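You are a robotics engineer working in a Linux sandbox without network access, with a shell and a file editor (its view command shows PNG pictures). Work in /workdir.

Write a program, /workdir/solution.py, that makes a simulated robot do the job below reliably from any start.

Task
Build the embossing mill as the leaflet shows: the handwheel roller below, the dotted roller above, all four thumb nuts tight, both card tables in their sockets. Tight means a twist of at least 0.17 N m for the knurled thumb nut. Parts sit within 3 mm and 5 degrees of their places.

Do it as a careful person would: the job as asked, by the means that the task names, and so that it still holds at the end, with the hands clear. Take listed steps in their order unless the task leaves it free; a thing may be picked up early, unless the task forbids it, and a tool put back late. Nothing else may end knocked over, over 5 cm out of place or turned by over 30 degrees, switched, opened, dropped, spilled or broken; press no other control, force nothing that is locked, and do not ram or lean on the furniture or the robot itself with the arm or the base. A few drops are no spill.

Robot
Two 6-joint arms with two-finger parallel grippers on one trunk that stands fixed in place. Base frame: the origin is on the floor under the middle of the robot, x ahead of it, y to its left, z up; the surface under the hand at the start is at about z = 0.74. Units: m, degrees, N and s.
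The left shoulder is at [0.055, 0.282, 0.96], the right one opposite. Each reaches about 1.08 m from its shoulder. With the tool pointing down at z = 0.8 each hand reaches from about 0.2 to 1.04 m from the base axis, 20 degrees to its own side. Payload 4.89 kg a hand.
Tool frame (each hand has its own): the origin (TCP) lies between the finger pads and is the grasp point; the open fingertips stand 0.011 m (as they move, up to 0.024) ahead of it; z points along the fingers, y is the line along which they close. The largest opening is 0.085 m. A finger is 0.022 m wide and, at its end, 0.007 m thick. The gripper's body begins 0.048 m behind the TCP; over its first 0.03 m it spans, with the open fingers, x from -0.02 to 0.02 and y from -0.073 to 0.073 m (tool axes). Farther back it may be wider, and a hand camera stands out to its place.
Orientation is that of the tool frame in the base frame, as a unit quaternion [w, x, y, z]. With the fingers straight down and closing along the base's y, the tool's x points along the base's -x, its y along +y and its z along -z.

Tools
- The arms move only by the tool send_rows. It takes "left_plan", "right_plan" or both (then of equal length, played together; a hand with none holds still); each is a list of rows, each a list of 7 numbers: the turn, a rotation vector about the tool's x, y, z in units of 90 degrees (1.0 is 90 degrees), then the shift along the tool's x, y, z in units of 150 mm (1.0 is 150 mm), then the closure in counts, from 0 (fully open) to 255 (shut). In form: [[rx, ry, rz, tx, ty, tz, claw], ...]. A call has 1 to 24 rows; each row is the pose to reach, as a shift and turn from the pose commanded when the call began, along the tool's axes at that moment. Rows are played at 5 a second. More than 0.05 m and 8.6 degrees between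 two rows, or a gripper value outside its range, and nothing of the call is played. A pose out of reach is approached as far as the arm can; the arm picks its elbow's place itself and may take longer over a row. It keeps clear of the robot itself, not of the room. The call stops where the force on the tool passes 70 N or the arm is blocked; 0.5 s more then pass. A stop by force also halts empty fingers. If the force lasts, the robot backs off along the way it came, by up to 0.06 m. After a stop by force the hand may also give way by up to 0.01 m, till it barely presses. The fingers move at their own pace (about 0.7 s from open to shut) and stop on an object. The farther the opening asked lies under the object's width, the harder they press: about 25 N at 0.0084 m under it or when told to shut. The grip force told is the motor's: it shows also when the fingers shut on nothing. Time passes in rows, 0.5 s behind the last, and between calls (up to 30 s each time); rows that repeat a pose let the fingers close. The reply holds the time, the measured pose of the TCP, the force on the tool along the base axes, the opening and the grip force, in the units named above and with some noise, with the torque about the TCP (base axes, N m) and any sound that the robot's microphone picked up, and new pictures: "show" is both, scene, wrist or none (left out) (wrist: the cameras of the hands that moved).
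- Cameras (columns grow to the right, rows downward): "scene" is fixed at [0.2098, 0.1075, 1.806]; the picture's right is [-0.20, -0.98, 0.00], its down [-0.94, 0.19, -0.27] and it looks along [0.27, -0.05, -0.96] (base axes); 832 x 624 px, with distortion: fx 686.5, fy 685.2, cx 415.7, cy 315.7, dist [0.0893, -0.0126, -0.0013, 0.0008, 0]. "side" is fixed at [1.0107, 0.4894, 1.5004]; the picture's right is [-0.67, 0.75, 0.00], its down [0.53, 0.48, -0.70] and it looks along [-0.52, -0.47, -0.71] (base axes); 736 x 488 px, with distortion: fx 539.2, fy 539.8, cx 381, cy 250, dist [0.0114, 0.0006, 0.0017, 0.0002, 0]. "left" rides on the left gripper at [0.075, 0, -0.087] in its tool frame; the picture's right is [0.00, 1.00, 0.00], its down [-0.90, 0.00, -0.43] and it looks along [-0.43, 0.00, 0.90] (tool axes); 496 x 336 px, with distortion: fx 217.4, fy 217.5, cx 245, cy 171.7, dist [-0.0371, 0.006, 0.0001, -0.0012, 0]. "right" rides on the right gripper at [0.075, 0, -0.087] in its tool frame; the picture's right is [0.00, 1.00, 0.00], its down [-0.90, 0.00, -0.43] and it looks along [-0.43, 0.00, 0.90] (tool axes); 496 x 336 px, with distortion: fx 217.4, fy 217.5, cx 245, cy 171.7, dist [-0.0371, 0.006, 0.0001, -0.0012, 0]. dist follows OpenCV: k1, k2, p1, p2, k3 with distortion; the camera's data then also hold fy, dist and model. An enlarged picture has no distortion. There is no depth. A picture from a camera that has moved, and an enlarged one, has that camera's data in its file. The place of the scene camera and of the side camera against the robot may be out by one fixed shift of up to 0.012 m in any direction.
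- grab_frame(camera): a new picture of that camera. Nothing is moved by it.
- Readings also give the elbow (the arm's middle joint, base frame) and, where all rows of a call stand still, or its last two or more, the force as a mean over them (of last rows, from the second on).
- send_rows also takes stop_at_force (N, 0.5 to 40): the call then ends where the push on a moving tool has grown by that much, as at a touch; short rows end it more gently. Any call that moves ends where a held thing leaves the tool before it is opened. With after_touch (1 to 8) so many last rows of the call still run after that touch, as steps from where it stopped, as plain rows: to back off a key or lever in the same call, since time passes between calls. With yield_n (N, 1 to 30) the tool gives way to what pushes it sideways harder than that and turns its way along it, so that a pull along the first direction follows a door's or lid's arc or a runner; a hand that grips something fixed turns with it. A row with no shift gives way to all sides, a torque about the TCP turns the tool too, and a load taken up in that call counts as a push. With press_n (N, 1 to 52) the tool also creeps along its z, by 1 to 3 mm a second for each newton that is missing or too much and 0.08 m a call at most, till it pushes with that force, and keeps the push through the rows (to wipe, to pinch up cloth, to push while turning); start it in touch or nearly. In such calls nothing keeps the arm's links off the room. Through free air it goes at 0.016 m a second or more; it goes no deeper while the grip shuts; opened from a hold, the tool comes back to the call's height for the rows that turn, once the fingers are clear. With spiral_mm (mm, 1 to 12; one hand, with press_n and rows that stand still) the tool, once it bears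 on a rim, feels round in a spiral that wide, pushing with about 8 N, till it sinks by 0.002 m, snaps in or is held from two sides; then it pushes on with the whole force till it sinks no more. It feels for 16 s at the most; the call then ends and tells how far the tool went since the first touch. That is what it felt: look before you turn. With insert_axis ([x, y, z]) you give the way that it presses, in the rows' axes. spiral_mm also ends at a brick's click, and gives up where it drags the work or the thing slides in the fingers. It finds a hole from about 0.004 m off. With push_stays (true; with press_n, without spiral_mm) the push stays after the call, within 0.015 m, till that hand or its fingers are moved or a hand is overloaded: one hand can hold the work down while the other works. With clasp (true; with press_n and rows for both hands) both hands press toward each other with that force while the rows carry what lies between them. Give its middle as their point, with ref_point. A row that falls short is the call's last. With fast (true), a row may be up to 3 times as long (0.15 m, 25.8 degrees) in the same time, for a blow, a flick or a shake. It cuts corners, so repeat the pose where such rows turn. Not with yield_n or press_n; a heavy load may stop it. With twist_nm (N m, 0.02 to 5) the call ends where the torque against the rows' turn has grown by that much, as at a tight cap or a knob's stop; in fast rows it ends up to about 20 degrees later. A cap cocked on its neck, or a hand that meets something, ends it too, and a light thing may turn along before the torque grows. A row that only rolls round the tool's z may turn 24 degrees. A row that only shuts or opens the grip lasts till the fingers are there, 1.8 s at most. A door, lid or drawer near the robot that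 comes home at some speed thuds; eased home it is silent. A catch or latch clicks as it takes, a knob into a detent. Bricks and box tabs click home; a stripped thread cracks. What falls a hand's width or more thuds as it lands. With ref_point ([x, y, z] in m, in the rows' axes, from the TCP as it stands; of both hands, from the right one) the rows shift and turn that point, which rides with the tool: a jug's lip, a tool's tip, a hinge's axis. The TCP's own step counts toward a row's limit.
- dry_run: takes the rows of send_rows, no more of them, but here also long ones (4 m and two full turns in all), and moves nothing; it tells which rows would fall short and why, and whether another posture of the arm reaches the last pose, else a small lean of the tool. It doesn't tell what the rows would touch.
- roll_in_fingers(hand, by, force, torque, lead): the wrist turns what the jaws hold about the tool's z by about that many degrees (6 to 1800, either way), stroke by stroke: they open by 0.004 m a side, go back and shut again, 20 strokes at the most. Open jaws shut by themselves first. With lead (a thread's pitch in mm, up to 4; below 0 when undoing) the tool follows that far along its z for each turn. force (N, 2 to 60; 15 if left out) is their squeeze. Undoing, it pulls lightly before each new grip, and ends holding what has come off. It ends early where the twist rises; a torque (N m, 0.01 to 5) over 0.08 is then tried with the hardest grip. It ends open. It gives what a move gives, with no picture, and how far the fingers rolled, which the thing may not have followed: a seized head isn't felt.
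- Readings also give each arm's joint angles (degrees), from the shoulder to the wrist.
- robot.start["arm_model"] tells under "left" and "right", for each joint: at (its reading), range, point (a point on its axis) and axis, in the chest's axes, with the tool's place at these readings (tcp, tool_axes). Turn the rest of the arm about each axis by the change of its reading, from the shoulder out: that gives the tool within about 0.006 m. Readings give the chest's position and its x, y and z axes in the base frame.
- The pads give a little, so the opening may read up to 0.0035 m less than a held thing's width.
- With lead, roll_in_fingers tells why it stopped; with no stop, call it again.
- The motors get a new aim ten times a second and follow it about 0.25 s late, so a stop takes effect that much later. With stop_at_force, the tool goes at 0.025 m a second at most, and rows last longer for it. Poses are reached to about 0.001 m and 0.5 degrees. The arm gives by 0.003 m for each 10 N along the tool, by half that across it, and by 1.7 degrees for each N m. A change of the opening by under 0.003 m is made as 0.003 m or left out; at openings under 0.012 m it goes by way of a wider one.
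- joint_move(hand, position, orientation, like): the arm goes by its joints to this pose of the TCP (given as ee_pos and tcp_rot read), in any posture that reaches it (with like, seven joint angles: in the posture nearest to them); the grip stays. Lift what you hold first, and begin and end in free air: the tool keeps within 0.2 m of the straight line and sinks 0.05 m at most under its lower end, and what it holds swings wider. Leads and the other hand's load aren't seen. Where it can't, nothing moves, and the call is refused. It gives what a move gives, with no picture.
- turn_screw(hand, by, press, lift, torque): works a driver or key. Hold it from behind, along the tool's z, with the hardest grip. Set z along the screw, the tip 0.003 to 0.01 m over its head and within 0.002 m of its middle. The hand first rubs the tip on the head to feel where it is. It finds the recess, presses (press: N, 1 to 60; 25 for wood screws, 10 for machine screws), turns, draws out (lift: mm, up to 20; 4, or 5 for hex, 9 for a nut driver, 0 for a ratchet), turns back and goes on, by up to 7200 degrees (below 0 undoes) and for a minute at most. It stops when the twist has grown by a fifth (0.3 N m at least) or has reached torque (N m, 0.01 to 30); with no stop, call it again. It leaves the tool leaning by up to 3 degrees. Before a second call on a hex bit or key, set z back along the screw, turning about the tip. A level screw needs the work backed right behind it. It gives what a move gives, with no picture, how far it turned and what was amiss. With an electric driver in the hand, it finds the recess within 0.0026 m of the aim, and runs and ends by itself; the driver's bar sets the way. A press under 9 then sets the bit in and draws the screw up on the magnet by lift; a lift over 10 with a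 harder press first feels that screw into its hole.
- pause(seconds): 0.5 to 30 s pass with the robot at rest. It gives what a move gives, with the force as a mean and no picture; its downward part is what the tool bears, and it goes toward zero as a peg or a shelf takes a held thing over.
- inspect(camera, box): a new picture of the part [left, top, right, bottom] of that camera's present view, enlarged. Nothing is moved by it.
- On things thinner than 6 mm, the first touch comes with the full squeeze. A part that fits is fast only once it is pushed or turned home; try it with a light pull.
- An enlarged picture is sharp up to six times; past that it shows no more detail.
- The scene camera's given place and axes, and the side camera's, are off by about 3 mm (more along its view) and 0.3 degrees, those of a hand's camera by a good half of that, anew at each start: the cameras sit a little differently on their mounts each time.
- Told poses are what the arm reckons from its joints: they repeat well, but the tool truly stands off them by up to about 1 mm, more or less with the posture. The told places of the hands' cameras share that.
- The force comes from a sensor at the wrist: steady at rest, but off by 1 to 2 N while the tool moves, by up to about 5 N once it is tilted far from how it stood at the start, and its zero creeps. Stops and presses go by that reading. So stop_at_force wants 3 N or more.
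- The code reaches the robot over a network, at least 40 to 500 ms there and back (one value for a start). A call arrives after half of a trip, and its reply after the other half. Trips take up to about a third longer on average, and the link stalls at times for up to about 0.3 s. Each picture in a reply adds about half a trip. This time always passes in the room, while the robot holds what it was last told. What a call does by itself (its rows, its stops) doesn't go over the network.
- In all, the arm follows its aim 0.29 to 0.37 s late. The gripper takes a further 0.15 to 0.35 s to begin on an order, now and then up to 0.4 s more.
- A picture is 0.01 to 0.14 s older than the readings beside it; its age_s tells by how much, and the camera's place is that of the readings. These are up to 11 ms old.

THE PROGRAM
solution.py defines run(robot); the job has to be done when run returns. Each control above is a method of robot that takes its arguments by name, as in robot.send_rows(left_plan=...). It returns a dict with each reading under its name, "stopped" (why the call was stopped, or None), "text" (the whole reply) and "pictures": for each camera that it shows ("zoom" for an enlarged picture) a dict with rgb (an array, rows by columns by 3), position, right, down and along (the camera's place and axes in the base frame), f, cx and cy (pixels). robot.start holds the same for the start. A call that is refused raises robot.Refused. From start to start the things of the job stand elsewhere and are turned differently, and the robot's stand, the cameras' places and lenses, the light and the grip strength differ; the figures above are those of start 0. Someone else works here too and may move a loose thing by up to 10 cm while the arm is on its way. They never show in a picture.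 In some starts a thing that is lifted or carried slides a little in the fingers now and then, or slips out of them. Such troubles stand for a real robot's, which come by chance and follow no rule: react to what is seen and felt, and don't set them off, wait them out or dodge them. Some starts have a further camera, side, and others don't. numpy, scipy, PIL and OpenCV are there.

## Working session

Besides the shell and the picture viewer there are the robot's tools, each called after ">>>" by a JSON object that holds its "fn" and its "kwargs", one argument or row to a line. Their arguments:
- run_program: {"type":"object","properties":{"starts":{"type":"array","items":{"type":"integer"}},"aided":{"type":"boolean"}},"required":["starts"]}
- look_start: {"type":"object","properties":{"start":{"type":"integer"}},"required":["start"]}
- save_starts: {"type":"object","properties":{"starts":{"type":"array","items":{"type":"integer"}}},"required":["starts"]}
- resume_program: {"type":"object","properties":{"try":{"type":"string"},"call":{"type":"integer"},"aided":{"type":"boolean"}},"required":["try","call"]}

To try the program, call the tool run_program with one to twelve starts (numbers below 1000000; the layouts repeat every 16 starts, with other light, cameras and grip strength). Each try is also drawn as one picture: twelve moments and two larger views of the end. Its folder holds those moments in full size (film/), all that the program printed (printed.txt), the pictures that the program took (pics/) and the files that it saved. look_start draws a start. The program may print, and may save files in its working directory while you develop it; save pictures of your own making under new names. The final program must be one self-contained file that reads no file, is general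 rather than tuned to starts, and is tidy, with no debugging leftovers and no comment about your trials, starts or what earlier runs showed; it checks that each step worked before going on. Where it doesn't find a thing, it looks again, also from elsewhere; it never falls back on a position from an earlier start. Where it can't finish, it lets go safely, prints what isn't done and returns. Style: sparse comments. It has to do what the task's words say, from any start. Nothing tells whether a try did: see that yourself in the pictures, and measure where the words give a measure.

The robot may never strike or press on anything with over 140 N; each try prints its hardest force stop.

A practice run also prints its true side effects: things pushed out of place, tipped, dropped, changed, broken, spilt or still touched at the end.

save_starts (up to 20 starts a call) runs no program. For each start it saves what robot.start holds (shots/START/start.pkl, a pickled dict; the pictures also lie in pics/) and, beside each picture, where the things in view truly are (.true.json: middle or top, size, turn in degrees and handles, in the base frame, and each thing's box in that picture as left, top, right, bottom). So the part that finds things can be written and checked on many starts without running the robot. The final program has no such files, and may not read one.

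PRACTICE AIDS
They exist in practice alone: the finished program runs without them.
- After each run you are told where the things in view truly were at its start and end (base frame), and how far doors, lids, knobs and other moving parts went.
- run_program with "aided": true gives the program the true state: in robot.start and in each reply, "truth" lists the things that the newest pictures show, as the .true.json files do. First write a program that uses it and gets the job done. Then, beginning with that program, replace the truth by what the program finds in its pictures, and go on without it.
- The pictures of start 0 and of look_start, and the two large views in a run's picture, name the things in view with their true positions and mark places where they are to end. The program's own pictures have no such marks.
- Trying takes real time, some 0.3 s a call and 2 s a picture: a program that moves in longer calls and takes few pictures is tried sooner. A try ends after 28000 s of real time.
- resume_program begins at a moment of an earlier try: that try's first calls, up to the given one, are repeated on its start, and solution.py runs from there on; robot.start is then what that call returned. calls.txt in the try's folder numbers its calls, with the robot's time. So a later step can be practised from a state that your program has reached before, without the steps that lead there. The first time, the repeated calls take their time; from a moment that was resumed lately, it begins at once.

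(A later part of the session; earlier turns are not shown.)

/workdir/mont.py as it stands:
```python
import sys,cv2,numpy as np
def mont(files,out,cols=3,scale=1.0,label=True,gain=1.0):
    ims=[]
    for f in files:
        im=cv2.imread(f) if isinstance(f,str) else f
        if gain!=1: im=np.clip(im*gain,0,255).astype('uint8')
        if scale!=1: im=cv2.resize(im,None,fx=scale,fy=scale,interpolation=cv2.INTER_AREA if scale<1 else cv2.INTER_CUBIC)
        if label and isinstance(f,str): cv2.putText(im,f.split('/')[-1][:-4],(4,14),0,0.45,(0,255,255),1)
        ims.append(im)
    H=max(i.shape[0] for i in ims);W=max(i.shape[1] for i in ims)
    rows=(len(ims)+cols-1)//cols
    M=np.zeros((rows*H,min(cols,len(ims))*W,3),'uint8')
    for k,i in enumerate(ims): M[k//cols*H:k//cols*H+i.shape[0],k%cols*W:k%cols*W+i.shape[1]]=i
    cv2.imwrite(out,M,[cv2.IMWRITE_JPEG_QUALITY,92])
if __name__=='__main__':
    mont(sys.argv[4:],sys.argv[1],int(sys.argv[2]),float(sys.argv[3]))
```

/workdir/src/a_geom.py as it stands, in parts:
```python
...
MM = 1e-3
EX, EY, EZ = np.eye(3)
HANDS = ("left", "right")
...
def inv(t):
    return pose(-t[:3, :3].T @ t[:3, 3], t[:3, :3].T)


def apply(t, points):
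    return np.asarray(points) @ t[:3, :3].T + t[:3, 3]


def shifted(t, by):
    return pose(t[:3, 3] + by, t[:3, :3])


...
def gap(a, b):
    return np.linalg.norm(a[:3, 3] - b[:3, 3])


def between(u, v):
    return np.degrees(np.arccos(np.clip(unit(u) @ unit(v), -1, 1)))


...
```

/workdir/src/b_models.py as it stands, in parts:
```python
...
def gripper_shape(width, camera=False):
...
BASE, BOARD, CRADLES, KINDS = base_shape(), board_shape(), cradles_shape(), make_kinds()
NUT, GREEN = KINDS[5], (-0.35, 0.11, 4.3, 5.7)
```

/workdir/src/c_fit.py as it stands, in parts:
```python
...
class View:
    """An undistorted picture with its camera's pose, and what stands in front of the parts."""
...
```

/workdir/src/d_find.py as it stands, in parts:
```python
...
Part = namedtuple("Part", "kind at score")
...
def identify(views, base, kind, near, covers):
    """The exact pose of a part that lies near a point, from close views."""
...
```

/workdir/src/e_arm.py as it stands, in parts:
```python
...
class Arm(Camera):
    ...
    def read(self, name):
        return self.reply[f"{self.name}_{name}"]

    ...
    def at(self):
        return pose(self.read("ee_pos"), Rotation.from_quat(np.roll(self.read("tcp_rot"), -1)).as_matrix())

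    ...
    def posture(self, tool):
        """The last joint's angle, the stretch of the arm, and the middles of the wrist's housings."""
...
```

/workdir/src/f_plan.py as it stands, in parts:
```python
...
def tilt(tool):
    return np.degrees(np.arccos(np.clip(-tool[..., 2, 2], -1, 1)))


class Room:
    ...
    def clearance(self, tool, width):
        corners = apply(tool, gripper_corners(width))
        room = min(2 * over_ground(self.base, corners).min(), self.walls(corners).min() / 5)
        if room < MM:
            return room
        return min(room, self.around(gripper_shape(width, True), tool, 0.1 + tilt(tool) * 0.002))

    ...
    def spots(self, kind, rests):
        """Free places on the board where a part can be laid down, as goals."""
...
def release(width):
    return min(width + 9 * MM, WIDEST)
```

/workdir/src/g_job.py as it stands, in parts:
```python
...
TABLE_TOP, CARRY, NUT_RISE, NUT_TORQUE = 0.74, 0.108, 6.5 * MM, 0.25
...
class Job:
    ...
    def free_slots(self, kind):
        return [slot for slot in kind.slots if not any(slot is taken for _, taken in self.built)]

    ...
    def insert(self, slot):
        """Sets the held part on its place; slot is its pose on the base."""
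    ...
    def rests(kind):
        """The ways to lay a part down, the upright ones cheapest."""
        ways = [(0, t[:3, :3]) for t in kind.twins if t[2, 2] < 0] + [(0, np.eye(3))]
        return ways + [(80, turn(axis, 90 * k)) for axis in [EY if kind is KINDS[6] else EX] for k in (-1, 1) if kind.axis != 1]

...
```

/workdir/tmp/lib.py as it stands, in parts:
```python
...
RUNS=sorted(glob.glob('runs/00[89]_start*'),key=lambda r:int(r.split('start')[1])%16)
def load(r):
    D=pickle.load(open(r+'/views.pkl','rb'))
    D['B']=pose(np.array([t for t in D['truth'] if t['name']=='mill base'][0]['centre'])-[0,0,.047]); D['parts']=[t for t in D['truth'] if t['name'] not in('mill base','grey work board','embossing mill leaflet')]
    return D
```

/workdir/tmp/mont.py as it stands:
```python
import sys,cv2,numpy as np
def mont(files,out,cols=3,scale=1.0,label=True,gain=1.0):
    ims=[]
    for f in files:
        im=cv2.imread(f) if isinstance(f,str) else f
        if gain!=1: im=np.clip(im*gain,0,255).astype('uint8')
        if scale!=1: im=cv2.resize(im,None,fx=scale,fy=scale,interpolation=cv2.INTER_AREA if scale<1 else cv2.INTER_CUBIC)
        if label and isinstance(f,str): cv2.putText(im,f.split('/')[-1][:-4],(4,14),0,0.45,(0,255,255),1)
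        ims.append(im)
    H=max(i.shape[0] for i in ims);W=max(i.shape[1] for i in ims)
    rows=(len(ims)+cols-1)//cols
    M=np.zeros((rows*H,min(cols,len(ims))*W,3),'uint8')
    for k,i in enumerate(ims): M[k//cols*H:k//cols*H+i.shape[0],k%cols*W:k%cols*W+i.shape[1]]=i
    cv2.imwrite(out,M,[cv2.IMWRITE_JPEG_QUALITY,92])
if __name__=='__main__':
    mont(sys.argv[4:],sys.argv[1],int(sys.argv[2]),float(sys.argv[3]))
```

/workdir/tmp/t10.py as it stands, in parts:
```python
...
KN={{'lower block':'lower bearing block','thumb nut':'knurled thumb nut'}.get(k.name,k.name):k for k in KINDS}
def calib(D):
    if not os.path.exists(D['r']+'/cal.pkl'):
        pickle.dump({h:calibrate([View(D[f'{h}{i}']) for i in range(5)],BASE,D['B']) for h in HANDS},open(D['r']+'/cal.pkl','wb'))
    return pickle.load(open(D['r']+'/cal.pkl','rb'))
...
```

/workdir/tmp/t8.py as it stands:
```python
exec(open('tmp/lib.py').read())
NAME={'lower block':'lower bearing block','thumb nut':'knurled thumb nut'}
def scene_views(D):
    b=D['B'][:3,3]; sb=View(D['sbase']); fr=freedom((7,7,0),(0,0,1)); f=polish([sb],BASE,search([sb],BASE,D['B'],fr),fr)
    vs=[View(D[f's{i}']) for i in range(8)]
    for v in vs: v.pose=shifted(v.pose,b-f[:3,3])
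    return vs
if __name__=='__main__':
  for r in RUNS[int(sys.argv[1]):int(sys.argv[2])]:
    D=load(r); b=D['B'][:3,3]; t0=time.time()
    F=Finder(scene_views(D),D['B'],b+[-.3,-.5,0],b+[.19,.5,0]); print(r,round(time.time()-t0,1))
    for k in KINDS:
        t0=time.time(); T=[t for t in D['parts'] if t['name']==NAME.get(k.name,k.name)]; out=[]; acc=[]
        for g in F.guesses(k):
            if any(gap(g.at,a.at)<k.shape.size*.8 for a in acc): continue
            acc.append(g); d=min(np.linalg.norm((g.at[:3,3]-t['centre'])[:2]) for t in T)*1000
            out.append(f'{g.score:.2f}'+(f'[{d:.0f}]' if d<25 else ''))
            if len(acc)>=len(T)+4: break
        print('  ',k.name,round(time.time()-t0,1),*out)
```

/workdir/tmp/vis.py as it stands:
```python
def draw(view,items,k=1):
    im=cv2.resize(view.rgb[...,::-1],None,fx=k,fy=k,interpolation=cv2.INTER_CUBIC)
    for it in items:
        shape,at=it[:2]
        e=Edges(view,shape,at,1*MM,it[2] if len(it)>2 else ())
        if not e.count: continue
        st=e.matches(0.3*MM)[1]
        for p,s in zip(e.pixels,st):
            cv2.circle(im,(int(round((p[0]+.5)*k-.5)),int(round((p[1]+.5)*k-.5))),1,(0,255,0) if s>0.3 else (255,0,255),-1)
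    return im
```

```bash
cd /workdir && cat src/e_arm.py src/f_plan.py
```

```text
# ---------------------------------------------------------------- cameras and arms

class Trouble(Exception):
    """A step didn't work."""


class Camera:
    def __init__(self, robot, name):
        self.robot, self.name = robot, name
        self.wide, self.mount = View(robot.start["pictures"][name]), np.eye(4)

    def picture(self, points=None):
        """An enlarged picture that holds these points as far as the camera sees them, or its whole view."""
        pixels = np.array([(0, 0), self.wide.size]) if points is None else self.wide.project(points)
        lo = np.clip(pixels.min(0), 0, self.wide.size - 16)
        hi = np.clip(pixels.max(0), lo + 16, self.wide.size)
        reply = self.robot.inspect(camera=self.name, box=[int(v) for v in (*lo, *hi)])
        return View(reply["pictures"]["zoom"], self.mount)


class Arm(Camera):
    def __init__(self, robot, hand):
        super().__init__(robot, hand)
        self.reply, self.opening, self.side = robot.start, WIDEST, 1 if hand == "left" else -1
        self.shoulder = np.add(robot.start["arm_model"][hand]["point"][0], robot.start["chest position"])
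        self.lens, self.base, self.load = inv(self.at) @ self.wide.pose, None, None

    def read(self, name):
        return self.reply[f"{self.name}_{name}"]

    @property
    def at(self):
        return pose(self.read("ee_pos"), Rotation.from_quat(np.roll(self.read("tcp_rot"), -1)).as_matrix())

    def picture(self, points=None):
        self.wide.pose = self.at @ self.lens
        view = super().picture(points)
        view.covers = [(gripper_shape(self.read("width")), self.at, MM)]
        return view

    def vantage(self, point, yaw, pitch, distance):
        """The tool pose that shows a point, clear of the fingers, along a line that leans by pitch."""
        rot = turn(EZ, yaw) @ turn(EY, 12 - pitch) @ DOWN
        return pose(point + distance * turn(EZ, yaw) @ turn(EY, -pitch) @ EZ - rot @ self.lens[:3, 3], rot)

    def posture(self, tool):
        """The last joint's angle, the stretch of the arm, and the middles of the wrist's housings."""
        x, _, z, p = tool[:3].T
        centre = p - HAND_LENGTH * z
        out = centre - self.shoulder
        bearing = np.arctan2(out[1], out[0]) + self.side * np.arcsin(min(WRIST_ASIDE / np.hypot(*out[:2]), 1))
        across = np.array([-np.sin(bearing), np.cos(bearing), 0])
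        ahead = unit(np.cross(z, across))
        behind = centre - WRIST_AHEAD * ahead
        forearm = behind + self.side * WRIST_ASIDE * across
        roll = np.degrees(np.arctan2(np.cross(x, ahead) @ z, -x @ ahead))
        stretch = np.cross(across, EZ) @ (forearm - self.shoulder), np.linalg.norm(forearm - self.shoulder)
        return roll, stretch, np.array([centre + 0.07 * z, centre, behind, forearm])

    def reaches(self, tool):
        roll, (ahead, length), _ = self.posture(tool)
        return abs(roll) < 160 and ahead > 0.16 and length < 0.79

    def path(self, a, b, step):
        """Poses from a to b, turning the way round that the last joint allows."""
        lean = swing(a[:3, 2], b[:3, 2])
        wanted = self.posture(b)[0] - self.posture(a)[0]
        twist = (heading((lean @ a[:3, :3]).T @ b[:3, 0]) - wanted + 180) % 360 - 180 + wanted
        lean = Rotation.from_matrix(lean).as_rotvec()
        n = int(max(gap(a, b) / step, np.hypot(twist, np.degrees(np.linalg.norm(lean))) / 8)) + 1
        return [nudged(a @ pose(rot=turn(EZ, twist * t)), np.r_[b[:3, 3] - a[:3, 3], lean] * t)
                for t in np.arange(1, n + 1) / n]

    def send(self, way, **guard):
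        """Plays the poses as rows. Tells whether a touch ended the move."""
        start, claw = self.at, int(round(255 * (1 - self.opening / WIDEST)))
        for first in range(0, len(way), 20):
            steps = [inv(start) @ t for t in way[first:first + 20]]
            rows = [[*map(float, np.r_[rotvec(np.eye(4), d) * 2 / np.pi, d[:3, 3] / 0.15]), claw] for d in steps]
            self.reply, start = self.robot.send_rows(**{self.name + "_plan": rows}, **guard), start @ steps[-1]
            if self.reply["stopped"]:
                if "as much as was asked" in self.reply["stopped"]:
                    return True
                raise Trouble(self.reply["stopped"])
        return False

    def move(self, *stops, step=0.04, **guard):
        way = [self.at]
        for stop in stops:
            way += self.path(way[-1], stop, step)
        touched = self.send(way[1:] + way[-1:], **guard)
        if not guard and (gap(self.at, way[-1]) > 8 * MM or angle(self.at, way[-1]) > 4):
            raise Trouble(f"the {self.name} arm fell short")
        return touched

    def jaws(self, opening):
        self.opening = float(np.clip(opening, 0, WIDEST))
        self.send([self.at])

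    def holds(self, width):
        return abs(self.read("width") - width) < 3.5 * MM and self.read("finger_force") > 5


# ---------------------------------------------------------------- choosing grasps

Load = namedtuple("Load", "kind held width")
Plan = namedtuple("Plan", "cost grasp opening goal")
FRAME = np.vstack([BASE.skin(), CRADLES.skin(), [p for p in BOARD.skin() if BOARD.distance(p[None] * (1.01, 1.005, 1)) > MM / 4]])


@functools.lru_cache(64)
def gripper_corners(width):
    return gripper_shape(width, True).skin(0.025)


def tilt(tool):
    return np.degrees(np.arccos(np.clip(-tool[..., 2, 2], -1, 1)))


class Room:
    """What an arm must keep clear of. Room to things that are known exactly counts double."""

    def __init__(self, arm, built, loose):
        self.arm, self.base = arm, arm.base
        self.exact = apply(arm.base, np.vstack([FRAME] + [apply(slot, kind.skin) for kind, slot in built]))
        self.rough = np.vstack([np.zeros((0, 3))] + [apply(p.at, p.kind.skin) for p in loose])

    def walls(self, points):
        """Distance from the wall on the right and from where the leaflet may stand."""
        x, y, z = apply(inv(self.base), points).T
        return np.minimum(y + 0.655, np.max([0.135 + 0.48 * z - 0.88 * x, np.abs(y) - 0.27, z - 0.26], axis=0))

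    def around(self, shape, at, reach):
        """Room between a posed shape and the things on the table."""
        room = np.inf
        for points, worth in ((self.exact, 2), (self.rough, 1)):
            near = points[np.square(points - at[:3, 3]).sum(1) < reach ** 2]
            room = min(room, worth * shape.distance(apply(inv(at), near)).min(initial=np.inf))
        return room

    def clearance(self, tool, width):
        corners = apply(tool, gripper_corners(width))
        room = min(2 * over_ground(self.base, corners).min(), self.walls(corners).min() / 5)
        if room < MM:
            return room
        return min(room, self.around(gripper_shape(width, True), tool, 0.1 + tilt(tool) * 0.002))

    def admits(self, tool):
        """Whether the arm reaches the pose with its wrist clear of everything."""
        wrist = self.arm.posture(tool)[2]
        return (self.arm.reaches(tool) and self.walls(wrist).min() > 0.08
                and over_ground(self.base, wrist[1:]).min() > 0.125 and cdist(wrist, self.exact[::4]).min() > 0.07)

    def penalty(self, tool, width, opening):
        """What it costs to close or open the jaws at this pose, and to come and go along the fingers."""
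        room = np.inf
        for back, w in [(0, width), (0, opening)] + [(0.015, opening), (0.035, opening)] * int(tilt(tool) > 5):
            room = min(room, self.clearance(tool @ pose((0, 0, -back)), w))
            if room < MM:
                return np.inf
        above = shifted(tool, EZ * 0.11)
        return 40 * max(1 - room / (7 * MM), 0) ** 2 if self.admits(tool) and self.arm.reaches(above) else np.inf

    def plan(self, kind, start, goals, grasps, chance=0.0):
        """The best grasp to take a part from start (None: it is held) to one of the goals (cost, pose)."""
        @functools.lru_cache(None)
        def picking(i):
            grasp = grasps[i]
            if start is None:
                return 0.0, None
            own = apply(inv(grasp.at), kind.skin)
            openings = [(min(grasp.width + more * MM, WIDEST), cost) for more, cost in ((16, 0), (9, 2))]
            if min(gripper_shape(w, True).distance(own).min() for w in (grasp.width + 3 * MM, openings[0][0])) < MM:
                return np.inf, None
            return min((cost + self.penalty(start @ grasp.at, grasp.width, w), w) for w, cost in openings)

        def effort(tools, weight):
            lean, yaw = tilt(tools), np.degrees(np.arctan2(tools[..., 1, 0] + tools[..., 0, 1], tools[..., 1, 1] - tools[..., 0, 0]))
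            return np.where(lean < 61, weight * lean ** 2 + 0.02 * np.abs(yaw), np.inf)

        poses = np.array([g.at for g in grasps])
        costs = np.array([g.cost for g in grasps]) + chance * RNG.random(len(grasps))
        if start is not None:
            costs += effort(start @ poses, 0.005)
        costs = np.array([costs + cost + effort(goal @ poses, 0.008) for cost, goal in goals])
        best, checked = Plan(np.inf, None, None, None), 0
        for j, i in zip(*np.unravel_index(np.argsort(costs, axis=None), costs.shape)):
            if costs[j, i] >= best.cost or checked > (300 if best.grasp else 2500):
                break
            cost, opening = picking(i)
            if costs[j, i] + cost < best.cost:
                grasp, goal, checked = grasps[i], goals[j][1], checked + 1
                cost += costs[j, i] + self.penalty(goal @ grasp.at, grasp.width, release(grasp.width))
                best = min(best, Plan(cost, grasp, opening, goal), key=lambda p: p.cost)
        return best if best.grasp else None

    def spots(self, kind, rests):
        """Free places on the board where a part can be laid down, as goals."""
        grid = apply(self.base, np.mgrid[-0.18:0.061:0.02, -0.32:0.321:0.02, 0:1].reshape(3, -1).T)
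        things = np.vstack([self.exact[::3], self.rough[::3]])
        free, goals = cdist(grid[:, :2], things[:, :2]).min(1), []
        free -= 0.01 * (grid[:, 1] - self.base[1, 3]) * -self.arm.side / 0.3
        for _ in range(5):
            spot = grid[free.argmax()]
            free[np.linalg.norm(grid - spot, axis=1) < 0.07] = -1
            for (cost, rest), yaw in itertools.product(rests, range(0, 360, 30)):
                rot = turn(EZ, yaw) @ rest
                goal = pose(spot + EZ * (2 * MM - (kind.skin @ rot[2]).min()), rot)
                room = self.around(kind.shape, shifted(goal, EZ * MM), 0.15)
                if room > 6 * MM:
                    goals.append((cost + 0.1 / room, goal))
        return goals


def release(width):
    return min(width + 9 * MM, WIDEST)
```

```bash
cd /workdir && cat src/g_job.py; cat tmp/lib.py
```

```text
# ---------------------------------------------------------------- the job

TABLE_TOP, CARRY, NUT_RISE, NUT_TORQUE = 0.74, 0.108, 6.5 * MM, 0.25


def box(middle, half):
    return middle + np.array(list(itertools.product((-1, 1), repeat=3))) * half


def spot_base(camera):
    """The pose of the green base as this camera sees it, or None."""
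    lo, hi = np.array([0.1, -0.6, TABLE_TOP + 0.027]), np.array([1.1, 0.6, 0])
    top, filled = overhead([camera.picture()], lo, hi, 1000)
    green = cv2.morphologyEx(np.uint8(filled & (likeness(top.log, GREEN) > 0.5)), cv2.MORPH_OPEN, np.ones((5, 5)))
    blobs = cv2.findContours(green, cv2.RETR_EXTERNAL, cv2.CHAIN_APPROX_SIMPLE)[0]
    for blob in sorted(blobs, key=cv2.contourArea, reverse=True)[:2]:
        (u, v), (w, h), spin = cv2.minAreaRect(blob)
        yaw = (90 - spin + 90 * (w > h)) % 180 - 90
        at = pose((lo[0] + u * MM, hi[1] - v * MM, TABLE_TOP + 9 * MM), turn(EZ, yaw))
        views, basis = [camera.picture(box(at[:3, 3] + 0.04 * EZ, (0.1, 0.1, 0.05)))], freedom((5, 5, 0), (0, 0, 2))
        at = polish(views, BASE, search(views, BASE, at, basis), basis)
        if support(views, BASE, at, slack=0.6)[0] > 0.35 and min(w, h) > 100:
            return at
    return None


class Job:
    def __init__(self, robot):
        self.robot, self.scene = robot, Camera(robot, "scene")
        self.arms = [Arm(robot, hand) for hand in HANDS]
        self.arm, self.base = self.arms[0], None
        self.loose, self.refuted, self.built, self.slack = [], [], [], []

    # -------- moving about

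    def room(self, but=None):
        return Room(self.arm, self.built, [p for p in self.loose if p is not but])

    def raised(self, tool):
        """The pose, lifted till the gripper and its load pass over the studs."""
        points = gripper_corners(self.arm.load.width if self.arm.load else self.arm.opening)
        if self.arm.load:
            points = np.vstack([points, apply(self.arm.load.held, self.arm.load.kind.skin)])
        return shifted(tool, EZ * max(self.base[2, 3] + CARRY - apply(tool, points)[:, 2].min(), 0))

    def travel(self, target):
        """Goes up, and across to the target or to a safe height over it."""
        arm = self.arm
        if gap(arm.at, self.raised(arm.at)) > 5 * MM:
            arm.move(self.raised(arm.at), step=0.03)
        arm.move(*map(self.raised, arm.path(arm.at, self.raised(target), 0.04)))

    def park(self):
        aside = pose((0.76, self.base[1, 3] + (0.52 if self.arm.side > 0 else -0.38), TABLE_TOP + 0.36), DOWN)
        if gap(self.arm.at, aside) > 0.02:
            self.travel(aside)

    def use(self, arm):
        if arm is not self.arm:
            self.park()
            self.arm = arm

    def look(self, point, half, pitches=(-5, 30), distance=0.25):
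        """Pictures of a place from as many sides as there are pitches, or None where the arm can't get there."""
        arm, room = self.arm, self.room()
        for yaw in arm.side * np.array([0, 45, -45, 90, -90, 135, -135]):
            tools = [arm.vantage(point, yaw, pitch, distance) for pitch in pitches]
            if all(room.admits(t) and room.clearance(t, WIDEST) > 8 * MM for t in tools):
                arm.opening, views = WIDEST, []
                for tool in tools:
                    self.travel(tool)
                    views.append(arm.picture(box(point, half)))
                return views
        return None

    # -------- finding things

    def find_base(self):
        for lift in (0, 0.1, 0.1):
            for arm in self.arms if lift else ():
                arm.move(shifted(arm.at, (0.05, 0, lift)))
            for camera in [self.scene] + self.arms:
                self.base = spot_base(camera)
                if self.base is not None:
                    return camera
        raise Trouble("the base isn't to be seen")

    def begin(self):
        """Finds the base, and measures by it how each camera truly sits."""
        first, seen = self.find_base(), self.base
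        self.park()
        for arm in self.arms[::-1]:
            self.use(arm)
            arm.base, views = self.base, []
            middle, room = self.base[:3, 3] + 0.036 * EZ, self.room()
            for yaw, pitch in ((-85, 0), (-85, 40), (0, 45), (85, 40), (85, 0)):
                tools = [arm.vantage(middle, yaw * arm.side * k, pitch, d) for k in (1, 0.7, 0.4) for d in (0.25, 0.3)]
                for tool in [t for t in tools if room.admits(t) and room.clearance(t, WIDEST) > 3 * MM][:1]:
                    self.travel(tool)
                    views.append(arm.picture(box(middle + 0.01 * EZ, (0.07, 0.095, 0.04))))
            if len(views) < 3:
                raise Trouble("the base is out of reach")
            basis = freedom((7, 7, 2), (0, 0, 1))
            arm.base, arm.mount = calibrate(views, BASE, search(views, BASE, self.base, basis))
            if support(views, BASE, arm.base, slack=0.5)[0] < 0.3:
                raise Trouble("the base doesn't look as it should")
            self.base = arm.base
        self.park()
        seen = seen if first is self.scene else spot_base(self.scene)
        if seen is not None:
            told = self.scene.wide.told
            self.scene.mount = inv(told) @ shifted(told, self.base[:3, 3] - seen[:3, 3])

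    def solids(self, base):
        return [(BASE, base), (CRADLES, base)] + [(kind.shape, base @ slot) for kind, slot in self.built]

    def covers(self, base, but=None):
        return [(s, at, 0.5 * MM) for s, at in self.solids(base) if s is not but]

    def free_slots(self, kind):
        return [slot for slot in kind.slots if not any(slot is taken for _, taken in self.built)]

    def survey(self, thorough=False):
        """Finds the loose parts with the scene camera, and with the hands' cameras where that won't do."""
        wanted = {k: len(self.free_slots(k)) for k in KINDS if self.free_slots(k)}
        middle = self.base[:3, 3]
        self.park()
        tiles = [self.scene.picture(box(middle + (x, y, 0.01), (0.14, 0.145, 0)))
                 for x in (-0.18, 0.08) for y in (-0.39, -0.13, 0.13, 0.39)]
        finders = [Finder(tiles, self.base, middle + (-0.275, -0.49, 0), middle + (0.18, 0.49, 0))]
        self.loose = gather(finders, wanted, self.solids(self.base), self.refuted)
        if thorough or sum(p.score > 0.48 or p.kind.axis == 1 for p in self.loose) < sum(wanted.values()):
            for arm in sorted(self.arms, key=lambda a: a is not self.arm):
                self.use(arm)
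                for y, half in ((0.11, 0.13), (0.32, 0.2)):
                    point = middle + (-0.06, y * arm.side, 0)
                    if self.look(point, (0.2, 0.2, 0), (0,), 0.38):
                        tiles = [arm.picture(box(point + (x, k * half / 2, 0), (0.15, half / 2 + 0.05, 0)))
                                 for x in (-0.11, 0.15) for k in (-1, 1)]
                        finders.append(Finder(tiles, arm.base, point + (-0.215, -half, 0), point + (0.28, half, 0)))
            self.loose = gather(finders, wanted, self.solids(self.base), self.refuted)

    def examine(self, rough):
        """Looks at a part from close by. Gives its exact pose, and corrects those of its neighbours."""
        arm, kind, point = self.arm, rough.kind, rough.at[:3, 3]
        half = max(1.25 * kind.shape.size + 0.02, 0.055)
        views = self.look(point, (half, half, 0))
        if not views:
            return None
        others = [p for p in self.loose if p is not rough]
        covers = self.covers(arm.base) + [(p.kind.shape, p.at, 0) for p in others if p.kind.shape.size > 0.02]
        part = identify(views, arm.base, kind, point, covers)
        if part.score < 0.42:
            self.refuted.append(rough)
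            raise Trouble(f"the {kind.name} isn't where it seemed to be")
        covers = self.covers(arm.base) + [(kind.shape, part.at, MM)]
        for i, other in enumerate(others):
            if support(views, other.kind.shape, other.at, covers)[1] > 60:
                fit = refit(views, other.kind, other.at, freedom((2, 2, 3), (4, 4, 2)), covers)
                others[i] = fit if fit.score > 0.45 else other
        self.loose = others + [part]
        return part

    # -------- handling

    def pick(self, part, plan):
        arm, kind, width = self.arm, part.kind, plan.grasp.width
        tool = part.at @ plan.grasp.at
        before = tool @ pose((0, 0, -0.045))
        self.travel(before)
        arm.opening = plan.opening
        arm.move(before)
        views, covers = [arm.picture(apply(part.at, 1.3 * kind.skin))], self.covers(arm.base)
        fit = refit(views, kind, part.at, freedom((0.7, 0.7, 0.1), (0, 0, 0.3)), covers)
        if fit.score < 0.33 or gap(fit.at, part.at) > 2.5 * MM:
            raise Trouble(f"the {kind.name} has moved")
        tool = fit.at @ plan.grasp.at
        if arm.move(tool, step=0.005, stop_at_force=6) and gap(arm.at, tool) > 2.5 * MM:
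            raise Trouble(f"the fingers met something on their way to the {kind.name}")
        arm.jaws(width - 10 * MM)
        if not arm.holds(width):
            raise Trouble(f"the fingers missed the {kind.name}")
        arm.load = Load(kind, inv(arm.at) @ fit.at, width)
        self.loose = [p for p in self.loose if p is not part]
        if arm.move(shifted(arm.at, EZ * 0.015), step=0.005, stop_at_force=18):
            arm.load = None
            raise Trouble(f"the {kind.name} doesn't come free")

    def feel_load(self):
        """Measures how the part sits in the fingers. Gives the picture."""
        arm, (kind, held, width) = self.arm, self.arm.load
        if not arm.holds(width):
            raise Trouble(f"the {kind.name} has slipped out")
        at, axes = arm.at @ held, arm.at[:3, :3]
        views = [arm.picture(apply(at, kind.skin * 1.15) + np.outer(np.sign(kind.skin[:, 0]), EX) * 0.004)]
        calm = refit(views, kind, at, freedom((0.7, 0.4, 0.25), (0.3, 0.7, 0.3), axes))
        slid = max((refit(views, kind, at, freedom((4, 0.4, 4), (1, 6, 0.5), axes)) for _ in range(3)), key=lambda f: f.score)
        fit = slid if slid.score > 1.2 * calm.score else calm
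        if fit.score < 0.3:
            raise Trouble(f"the {kind.name} doesn't sit in the fingers as it should")
        arm.load = Load(kind, inv(arm.at) @ fit.at, width)
        return views[0]

    def aim(self, slot):
        """Measures the held part and the base in one view. Gives the tool pose that seats the part."""
        arm, close = self.arm, self.feel_load()
        view = arm.picture(box(apply(arm.base, slot[:3, 3] * (0.5, 0.5, 0) + 0.04 * EZ), (0.06, 0.07, 0.03)))
        view.pose = close.pose
        covers = self.covers(arm.base, BASE) + [(arm.load.kind.shape, arm.at @ arm.load.held, MM)]
        base = polish([view], BASE, arm.base, freedom((0.5, 0.5, 0.25), 0), covers, (1, 0.7, 0.5, 0.3, 0.2, 0.2))
        return base @ slot @ inv(arm.load.held)

    def lower(self, seated, top, bottom):
        """Lowers the load between two heights over its seat, gently at both ends. Tells the height reached."""
        arm = self.arm
        for height, step, force in ((top - 4 * MM, MM, 6), (bottom + 3 * MM, 4 * MM, 12), (bottom - 2.5 * MM, MM, 6)):
            if arm.at[2, 3] > seated[2, 3] + height + MM / 2:
                if arm.move(shifted(arm.at, EZ * (seated[2, 3] + height - arm.at[2, 3])), step=step, stop_at_force=force):
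                    break
        return arm.at[2, 3] - seated[2, 3]

    def let_go(self):
        arm = self.arm
        arm.jaws(release(arm.load.width if arm.load else arm.read("width")))
        arm.load = None
        arm.move(arm.at @ pose((0, 0, -0.035)), step=0.015)

    def insert(self, slot):
        """Sets the held part on its place; slot is its pose on the base."""
        arm, kind = self.arm, self.arm.load.kind
        bottom = NUT_RISE * (kind is NUT)
        self.travel(arm.base @ slot @ inv(arm.load.held))
        seated = self.aim(slot)
        for off in ((0, 0), (0, 0), (1, 0), (-1, 0), (0, 1), (0, -1)):
            room = self.room()
            if room.clearance(shifted(seated, EZ * bottom), arm.load.width) < -MM or not room.admits(seated):
                raise Trouble(f"the {kind.name} has turned in the fingers")
            arm.move(shifted(seated, EZ * (kind.entry + 4 * MM)), step=0.02)
            seated = self.aim(slot)
            across = unit(seated[:3, 1] * (1, 1, 0))
            seated = shifted(seated, 1.2 * MM * (off[0] * np.cross(across, EZ) + off[1] * across))
            arm.move(shifted(seated, EZ * (kind.entry + 3 * MM)))
            if self.lower(seated, kind.entry, bottom) < bottom + 2 * MM:
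                return self.let_go()
        raise Trouble(f"the {kind.name} doesn't go into its place")

    def lay_down(self, goal):
        arm, kind = self.arm, self.arm.load.kind
        self.travel(goal @ inv(arm.load.held))
        self.feel_load()
        tool = goal @ inv(arm.load.held)
        arm.move(shifted(tool, EZ * 0.012), step=0.03)
        arm.move(shifted(tool, -EZ * 0.004), step=MM, stop_at_force=4)
        self.loose.append(Part(kind, arm.at @ arm.load.held, 1.0))
        self.let_go()

    def seen_in_place(self, kind, slot):
        """Whether the present view, or else a look from two sides, shows the part on its place."""
        arm = self.arm
        at, covers = arm.base @ slot, [c for c in self.covers(arm.base) if gap(c[1], arm.base @ slot) > MM]
        views = [arm.picture(apply(at, 1.4 * kind.skin))]
        for _ in range(2):
            fit = refit(views, kind, at, freedom((0.5, 0.5, 1), 0.4), covers)
            if fit.score > 0.35 and gap(fit.at, at) < 2.2 * MM and angle(fit.at, at) < 3:
                return True
            views = self.look(at[:3, 3], 1.3 * kind.shape.size * np.array([1, 1, 0]) + 0.01) or views
        return False

    def tighten(self, slot):
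        """Turns the nut that sits on this stud till it is tight. Tells whether it is."""
        arm, width = self.arm, NUT.grasps[0].width
        nut = refit(self.look_down(slot), NUT, arm.base @ shifted(slot, EZ * NUT_RISE), freedom((0.3, 0.3, 2), 0)).at
        tool = pose(nut[:3, 3] + EZ * (fingertip(width) - 3.5 * MM), arm.at[:3, :3])
        arm.move(tool, step=0.005, stop_at_force=6)
        for _ in range(5):
            arm.reply = self.robot.roll_in_fingers(hand=arm.name, by=1200, force=15, torque=NUT_TORQUE, lead=1.0)
            if "stopped" in arm.reply["text"] or arm.at[2, 3] < tool[2, 3] - NUT_RISE - 2 * MM:
                break
        tight = "rose to the torque" in arm.reply["text"]
        self.let_go()
        return tight

    def look_down(self, slot):
        arm = self.arm
        upright = swing(arm.at[:3, 2], -EZ) @ arm.at[:3, :3]
        tool = pose(apply(arm.base, slot[:3, 3]) + EZ * 0.06, upright if arm.reaches(pose(arm.at[:3, 3], upright)) else DOWN)
        arm.opening = release(NUT.grasps[0].width)
        self.travel(tool)
        return [arm.picture(box(apply(arm.base, slot[:3, 3]), 0.022))]

    # -------- the steps

    def fit_one(self, kind, chance):
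        """Takes one part of this kind to its place, or lays it down so that it can be taken there."""
        def arms_for(part):
            side = apply(inv(self.base), part.at[:3, 3])[1] + 0.04 * self.arm.side
            return sorted(self.arms, key=lambda a: -a.side * side)

        parts = [p for p in self.loose if p.kind is kind]
        if not parts:
            raise Trouble(f"no {kind.name} is to be seen")
        part = max(parts, key=lambda p: (p.score > 0.5) + (arms_for(p)[0] is self.arm) / 2 + 0.1 * chance * RNG.random())
        for arm in arms_for(part):
            self.use(arm)
            found = self.examine(part)
            if not found:
                continue
            part, room, rise = found, self.room(found), EZ * NUT_RISE * (kind is NUT)
            slots = sorted(self.free_slots(kind), key=lambda s: -s[1, 3] * arm.side)[:2]
            goals = [(3.0 * (s[1, 3] * arm.side < 0), shifted(arm.base @ s @ t, rise)) for s in slots for t in kind.twins]
            plan = room.plan(kind, part.at, goals, kind.grasps, chance)
            if plan and plan.cost < 70:
                slot, posed = min(slots, key=lambda s: gap(arm.base @ s, plan.goal)), inv(arm.base) @ shifted(plan.goal, -rise)
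                self.pick(part, plan)
                self.insert(posed)
                tight = kind is not NUT or self.tighten(slot)
                self.travel(arm.at)
                if not self.seen_in_place(kind, slot):
                    raise Trouble(f"the {kind.name} isn't on its place")
                self.built.append((kind, slot))
                self.slack += [] if tight else [slot]
                return
            plan = room.plan(kind, part.at, room.spots(kind, self.rests(kind)), kind.grasps, chance)
            if plan:
                self.pick(part, plan)
                return self.lay_down(plan.goal)
        raise Trouble(f"there is no way to take the {kind.name}")

    @staticmethod
    def rests(kind):
        """The ways to lay a part down, the upright ones cheapest."""
        ways = [(0, t[:3, :3]) for t in kind.twins if t[2, 2] < 0] + [(0, np.eye(3))]
        return ways + [(80, turn(axis, 90 * k)) for axis in [EY if kind is KINDS[6] else EX] for k in (-1, 1) if kind.axis != 1]

    def clear_hand(self):
        """Lays down what the hand still holds, and opens it."""
        arm = self.arm
        if arm.load and arm.holds(arm.load.width):
            kind, held, width = arm.load
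            room = self.room()
            plan = room.plan(kind, None, room.spots(kind, self.rests(kind)), [Grasp(inv(held), width, 0)])
            tool = plan.goal @ inv(held) if plan else arm.at
            self.travel(tool)
            arm.move(shifted(tool, EZ * 0.025), step=0.03)
            arm.move(shifted(tool, -EZ * 0.02), step=2 * MM, stop_at_force=4)
        if arm.load or arm.read("finger_force") > 5:
            self.let_go()

    def build(self):
        self.begin()
        self.survey()
        for kind in KINDS:
            troubles = 0
            for _ in range(len(kind.slots) + 12):
                if not self.free_slots(kind):
                    break
                try:
                    self.fit_one(kind, min(4.0 * troubles, 12))
                except Trouble as why:
                    print(f"{why}; trying again")
                    troubles += 1
                    self.clear_hand()
                    self.survey(thorough=troubles > 1 and troubles % 2 == 0)
            if self.free_slots(kind):
                raise Trouble(f"the {kind.name} couldn't be fitted")


def run(robot):
    job = Job(robot)
    try:
        job.build()
    except (Trouble, robot.Refused) as why:
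        print(f"stopped: {why}")
    if job.base is not None:
        job.clear_hand()
        job.park()
    missing = [k.name for k in KINDS for _ in job.free_slots(k)]
    print(f"not fitted: {', '.join(missing)}" if missing else "all parts are fitted")
    if job.slack:
        print(f"{len(job.slack)} of the nuts aren't tight")
import pickle,glob,time,os,sys
exec(''.join(open(f).read() for f in sorted(glob.glob('src/[a-f]_*.py')))+open('tmp/vis.py').read())
from mont import mont
np.set_printoptions(precision=2,suppress=True,linewidth=220)
RUNS=sorted(glob.glob('runs/00[89]_start*'),key=lambda r:int(r.split('start')[1])%16)
def load(r):
    D=pickle.load(open(r+'/views.pkl','rb'))
    D['B']=pose(np.array([t for t in D['truth'] if t['name']=='mill base'][0]['centre'])-[0,0,.047]); D['parts']=[t for t in D['truth'] if t['name'] not in('mill base','grey work board','embossing mill leaflet')]
    return D
```

```bash
cd /workdir && cat tmp/t10.py tmp/t9.py tmp/vis.py; ls runs/009_start32; ls tmp; python3 -c "
import pickle
D=pickle.load(open('runs/009_start32/views.pkl','rb'))
for t in D['truth'][:6]: print(t)
"
```

```text
exec(open('tmp/lib.py').read())
KN={{'lower block':'lower bearing block','thumb nut':'knurled thumb nut'}.get(k.name,k.name):k for k in KINDS}
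def calib(D):
    if not os.path.exists(D['r']+'/cal.pkl'):
        pickle.dump({h:calibrate([View(D[f'{h}{i}']) for i in range(5)],BASE,D['B']) for h in HANDS},open(D['r']+'/cal.pkl','wb'))
    return pickle.load(open(D['r']+'/cal.pkl','rb'))
if __name__=='__main__':
  res=[]
  for r in RUNS[int(sys.argv[1]):int(sys.argv[2])]:
    D=load(r); D['r']=r; C=calib(D); print(r[-2:],[(C[h][0][:3,3]-D['B'][:3,3])*1000 for h in HANDS]); bad=[]
    for k in D:
        if k.startswith('look') and k.endswith('_0'):
            t=D[k]['thing']; h=D[k]['hand']; kind=KN[t['name']]; zs=[D[k],D[k[:-1]+'1']]; vs=[View(z,C[h][1]) for z in zs]
            for v,z in zip(vs,zs): v.covers=[(gripper_shape(.085),z['tool'],MM)]
            t0=time.time(); p=identify(vs,C[h][0],kind,np.array(t['centre'])+RNG.normal(0,.004,3),[])
            c=apply(p.at,(0,-.016*(kind.name[0]=='h'),0)); d=(c-t['centre'])*1000-(C[h][0][:3,3]-D['B'][:3,3])*1000
            tilt=between(p.at[:3,2],EZ) if kind.axis!=1 else abs(90-between(p.at[:3,1],EZ))
            if kind.name[0]=='s': tilt=min(tilt,180-tilt)
            res.append((kind.name,p.score,*d,tilt-t['tilt'],time.time()-t0))
            if np.linalg.norm(d)>2.2 or abs(tilt-t['tilt'])>2 or p.score<.42:
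                print('  ',k,kind.name,round(p.score,2),d,'tilt',round(tilt,1),t['tilt']); cv2.imwrite(f'tmp/bad{r[-2:]}_{k}.jpg',np.vstack([draw(v,[(kind.shape,p.at)]) for v in vs]))
  for k in KINDS:
    a=np.array([x[1:] for x in res if x[0]==k.name]); print(k.name,'score',np.percentile(a[:,0],[0,50]),'d',np.median(a[:,1:4],0),a[:,1:4].std(0),'t',a[:,-1].mean().round(1))
__name__='x'
exec(open('tmp/t8.py').read())
ims=[]
for r in RUNS[int(sys.argv[1]):int(sys.argv[2])]:
    D=load(r); b=D['B'][:3,3]; t0=time.time()
    F=Finder(scene_views(D),D['B'],b+[-.275,-.48,0],b+[.17,.48,0])
    for extra in (0,):
      P=gather([F],{k:len(k.slots)+2*(k is NUT) for k in KINDS},[(BASE,D['B']),(CRADLES,D["B"])],[]); print(r[-2:],round(time.time()-t0),end=' ')
      for k in KINDS:
        T=[t for t in D['parts'] if t['name']==NAME.get(k.name,k.name)]; out=[]
        for g in P:
            if g.kind is k:
                c=apply(g.at,(0,-.016*(k.name[0]=='h'),0)); d=min(np.linalg.norm((c-t['centre'])) for t in T)*1000
                out.append(f'{g.score*100:.0f}'+(f'[{d:.0f}]' if d<25 else '!'))
        print(k.name[:2],*out,end=' ')
      print()
    ims.append(np.rot90(draw(View(dict(position=F.top.eye,right=EX,down=-EY,along=-EZ,f=F.top.f,cx=F.top.centre[0]+.5,cy=F.top.centre[1]+.5,rgb=F.top.rgb.astype('uint8'))),[(p.kind.shape,p.at) for p in P])).copy())
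    cv2.imwrite(f'tmp/top{r[-2:]}.jpg',ims[-1])
def draw(view,items,k=1):
    im=cv2.resize(view.rgb[...,::-1],None,fx=k,fy=k,interpolation=cv2.INTER_CUBIC)
    for it in items:
        shape,at=it[:2]
        e=Edges(view,shape,at,1*MM,it[2] if len(it)>2 else ())
        if not e.count: continue
        st=e.matches(0.3*MM)[1]
        for p,s in zip(e.pixels,st):
            cv2.circle(im,(int(round((p[0]+.5)*k-.5)),int(round((p[1]+.5)*k-.5))),1,(0,255,0) if s>0.3 else (255,0,255),-1)
    return im
cal.pkl
calls.txt
film
film.png
pics
printed.txt
solution.py
views.pkl
a.jpg
b.jpg
bad25_look10_0.jpg
ex3.py
ex4.py
ex5.py
ex6.py
exlib.py
lib.py
m0.jpg
m1.jpg
m2.jpg
m3.jpg
meas.py
models0.py
mont.py
o1
o2
ortho.py
t1.py
t10.py
t2.py
t3.py
t4.py
t5.py
t6.py
t7.py
t8.py
t9.py
top19.jpg
top25.jpg
top32.jpg
top34.jpg
top36.jpg
top37.jpg
top38.jpg
top39.jpg
top40.jpg
top42.jpg
top43.jpg
top44.jpg
top45.jpg
top46.jpg
vis.py
{'name': 'lower bearing block', 'centre': [0.677, 0.022, 0.759], 'size': [0.02, 0.078, 0.02], 'yaw': 172.0, 'tilt': 0, 'foot_top_z': [0.749, 0.769]}
{'name': 'lower bearing block', 'centre': [0.54, -0.353, 0.756], 'size': [0.02, 0.078, 0.02], 'yaw': 112.0, 'tilt': 15, 'foot_top_z': [0.74, 0.772]}
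{'name': 'spacer block', 'centre': [0.593, 0.213, 0.762], 'size': [0.02, 0.078, 0.026], 'yaw': -64.0, 'tilt': 0, 'foot_top_z': [0.749, 0.775]}
{'name': 'spacer block', 'centre': [0.387, 0.04, 0.762], 'size': [0.02, 0.078, 0.026], 'yaw': 85.0, 'tilt': 0, 'foot_top_z': [0.749, 0.775]}
{'name': 'bearing cap', 'centre': [0.539, 0.379, 0.757], 'size': [0.02, 0.078, 0.016], 'yaw': 54.0, 'tilt': 0, 'foot_top_z': [0.749, 0.765]}
{'name': 'bearing cap', 'centre': [0.453, -0.225, 0.757], 'size': [0.02, 0.078, 0.016], 'yaw': 71.0, 'tilt': 0, 'foot_top_z': [0.749, 0.765]}
```

```bash
cd /workdir && cat > tmp/t11.py <<'EOF'
__name__='x'
exec(open('tmp/t10.py').read())
for r in RUNS[int(sys.argv[1]):int(sys.argv[2])]:
    D=load(r); D['r']=r; C=calib(D); out=[]
    for k in D:
        if k.startswith('look') and k.endswith('_0'):
            t=D[k]['thing']; h=D[k]['hand']; kind=KN[t['name']]; zs=[D[k],D[k[:-1]+'1']]; vs=[View(z,C[h][1]) for z in zs]
            for v,z in zip(vs,zs): v.covers=[(gripper_shape(.085),z['tool'],MM)]
            p=identify(vs,C[h][0],kind,np.array(t['centre']),[])
            out.append((KINDS.index(kind),p.at,h))
    pickle.dump(dict(parts=out,base={h:C[h][0] for h in HANDS},start={k:v for k,v in D['start'].items()},n=len(D['parts'])),open(r+'/poses.pkl','wb'))
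    print(r,len(out),len(D['parts']))
EOF
(python3 tmp/t11.py 0 7 > tmp/o1 2>&1 & python3 tmp/t11.py 7 14 > tmp/o2 2>&1; wait); head -20 tmp/o1 tmp/o2
```

```text
==> tmp/o1 <==
runs/009_start32 14 14
runs/009_start34 13 14
runs/008_start19 14 14
runs/009_start36 14 14
runs/009_start37 14 14
runs/009_start38 14 14
runs/009_start39 14 14

==> tmp/o2 <==
runs/009_start40 14 14
runs/008_start25 14 14
runs/009_start42 14 14
runs/009_start43 14 14
runs/009_start44 14 14
runs/009_start45 14 14
runs/009_start46 14 14
```

```bash
cd /workdir && cat > tmp/t12.py <<'EOF'
exec(open('tmp/lib.py').read())
exec(open('src/g_job.py').read())
class R: pass
for r in RUNS[int(sys.argv[1]):int(sys.argv[2])]:
    P=pickle.load(open(r+'/poses.pkl','rb')); robot=R(); robot.start=P['start']
    job=Job(robot); job.base=P['base']['left']
    for a in job.arms: a.base=P['base'][a.name]
    job.loose=[Part(KINDS[k],at,1) for k,at,h in P['parts']]
    print(r[-2:],int(r[-2:])%16)
    for kind in KINDS:
        for _ in range(len(kind.slots)+4):
            parts=[p for p in job.loose if p.kind is kind]
            if not parts: break
            part=parts[0]; y=apply(inv(job.base),part.at[:3,3])[1]
            done=False
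            for arm in sorted(job.arms,key=lambda a:-a.side*y):
                job.arm=arm; t0=time.time()
                room,rise=job.room(part),EZ*NUT_RISE*(kind is NUT)
                slots = sorted(job.free_slots(kind), key=lambda s: -s[1, 3] * arm.side)[:2]
                goals = [(3.0 * (s[1, 3] * arm.side < 0), shifted(arm.base @ s @ t, rise)) for s in slots for t in kind.twins]
                plan=room.plan(kind,part.at,goals,kind.grasps); how='direct'
                if not(plan and plan.cost<70):
                    how='LAY(%s)'%(plan and round(plan.cost)); plan=room.plan(kind, part.at, room.spots(kind, job.rests(kind)), kind.grasps)
                if not plan:
                    print('  ',kind.name,arm.name,'NO PLAN',how,round(time.time()-t0,1)); continue
                g=plan.grasp; a,b=part.at@g.at,plan.goal@g.at
                if how!='direct' or plan.cost>float(sys.argv[3]) or time.time()-t0>5:
                  print('  ',kind.name[:9].ljust(9),arm.name[0],how,'cost %.0f'%plan.cost,'ptilt %.0f'%between(part.at[:3,2],EZ),'tilts %.0f %.0f'%(tilt(a),tilt(b)),'w %.0f/%.0f'%(g.width*1000,plan.opening*1000),'at',(g.at[:3,3]*1000).round(),'clr %.1f %.1f'%(room.clearance(a,plan.opening)*1000,room.clearance(b,release(g.width))*1000),'roll %.0f %.0f'%(arm.posture(a)[0],arm.posture(b)[0]),'t %.1f'%(time.time()-t0))
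                job.loose=[p for p in job.loose if p is not part]
                if how=='direct': job.built.append((kind,min(slots, key=lambda s: gap(arm.base @ s, plan.goal))))
                else: job.loose.insert(0,Part(kind,shifted(plan.goal,-2*MM*EZ),1))
                done=True; break
            if not done:
                job.loose=[p for p in job.loose if p is not part]; job.built.append((kind,job.free_slots(kind)[0]))
EOF
timeout 550 python3 tmp/t12.py 0 2 -1 2>&1 | head -60
```

```text
Traceback (most recent call last):
  File "/workdir/tmp/t12.py", line 6, in <module>
    job=Job(robot); job.base=P['base']['left']
  File "<string>", line 31, in __init__
  File "<string>", line 733, in __init__
KeyError: 'pictures'
```

```bash
cd /workdir && sed -i "s#robot.start=P\['start'\]#robot.start=pickle.load(open('shots/%d/start.pkl'%(int(r[-2:])%16),'rb'))#" tmp/t12.py && timeout 550 python3 tmp/t12.py 0 2 -1 2>&1 | head -60
```

```text
32 0
   lower blo r direct cost 9 ptilt 0 tilts 0 0 w 20/29 at [-0.  0. 18.] clr 4.5 9.1 roll -56 25 t 2.6
   lower blo r direct cost 5 ptilt 15 tilts 15 0 w 20/36 at [-0.  0. 18.] clr 8.0 9.1 roll -38 35 t 0.0
   handwheel r direct cost 6 ptilt 0 tilts 0 0 w 26/42 at [ 0.  5. 16.] clr 39.4 5.9 roll 118 121 t 0.3
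   spacer bl l direct cost 3 ptilt 0 tilts 0 0 w 78/85 at [0. 0. 8.] clr 17.0 20.7 roll 56 -108 t 0.1
   spacer bl l direct cost 6 ptilt 0 tilts 0 0 w 78/85 at [0. 0. 8.] clr 19.7 20.7 roll -119 -120 t 0.2
   dotted ro l direct cost 4 ptilt 0 tilts 0 0 w 26/42 at [ 0.  0. 16.] clr 38.3 25.4 roll 72 -114 t 0.0
   bearing c l direct cost 6 ptilt 0 tilts 0 0 w 78/85 at [ 0.  0. 11.] clr 7.5 17.0 roll -43 -108 t 0.5
   bearing c r direct cost 6 ptilt 0 tilts 0 0 w 78/85 at [ 0.  0. 11.] clr 17.1 17.0 roll -62 115 t 0.4
   thumb nut l direct cost 2 ptilt 0 tilts 0 0 w 22/38 at [-0.  0. 22.] clr 10.5 24.6 roll -12 -17 t 0.4
   thumb nut l direct cost 0 ptilt 0 tilts 0 0 w 22/38 at [-0.  0. 21.] clr 7.8 22.8 roll -1 -19 t 0.0
   thumb nut l direct cost 5 ptilt 0 tilts 0 0 w 22/38 at [ 0. -0. 22.] clr 11.0 24.6 roll 8 -29 t 0.2
   thumb nut r direct cost 24 ptilt 51 tilts 6 45 w 22/38 at [ -0. -17.  18.] clr 5.2 17.3 roll 7 27 t 1.1
   card tabl l direct cost 12 ptilt 0 tilts 0 0 w 5/20 at [ 14. -54.  36.] clr 17.5 6.5 roll 3 -26 t 2.1
   card tabl r direct cost 12 ptilt 0 tilts 0 0 w 5/20 at [14. 54. 36.] clr 21.7 6.5 roll 1 29 t 1.4
34 2
   lower blo l direct cost 1 ptilt 0 tilts 0 0 w 20/36 at [-0.  0. 18.] clr 12.6 9.1 roll 84 -18 t 0.0
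   lower blo r direct cost 2 ptilt 0 tilts 0 0 w 20/36 at [-0.  0. 18.] clr 11.9 9.1 roll 95 25 t 0.0
   handwheel r direct cost 5 ptilt 4 tilts 4 0 w 26/42 at [ 0.  5. 16.] clr 19.3 5.9 roll 102 121 t 0.1
   spacer bl l direct cost 36 ptilt 90 tilts 45 45 w 78/85 at [  0.  11. -11.] clr 12.0 18.7 roll -31 48 t 0.6
   spacer bl l direct cost 6 ptilt 0 tilts 0 0 w 78/85 at [0. 0. 8.] clr 22.3 20.7 roll 64 60 t 0.1
   dotted ro l direct cost 4 ptilt 0 tilts 0 0 w 26/42 at [ 0.  0. 16.] clr 40.5 25.4 roll -108 66 t 0.0
   bearing c l direct cost 6 ptilt 0 tilts 0 0 w 78/85 at [ 0.  0. 11.] clr 17.7 17.0 roll -83 72 t 0.6
   bearing c r direct cost 6 ptilt 0 tilts 0 0 w 78/85 at [ 0.  0. 11.] clr 16.6 17.0 roll -49 115 t 0.4
   thumb nut l direct cost 0 ptilt 0 tilts 0 0 w 22/38 at [-0.  0. 21.] clr 9.9 22.8 roll -32 -19 t 0.0
   thumb nut l direct cost 0 ptilt 0 tilts 0 0 w 22/38 at [-0. -0. 21.] clr 9.3 22.8 roll -24 -17 t 0.0
   thumb nut l direct cost 4 ptilt 0 tilts 0 0 w 22/38 at [-0.  0. 21.] clr 9.1 22.8 roll -3 -28 t 0.0
   card tabl l direct cost 13 ptilt 0 tilts 0 0 w 5/20 at [14. 54. 36.] clr 48.0 12.0 roll 90 -31 t 1.2
   card tabl r direct cost 12 ptilt 0 tilts 0 0 w 5/20 at [ 14. -54.  36.] clr 26.4 6.5 roll -15 24 t 1.4
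```

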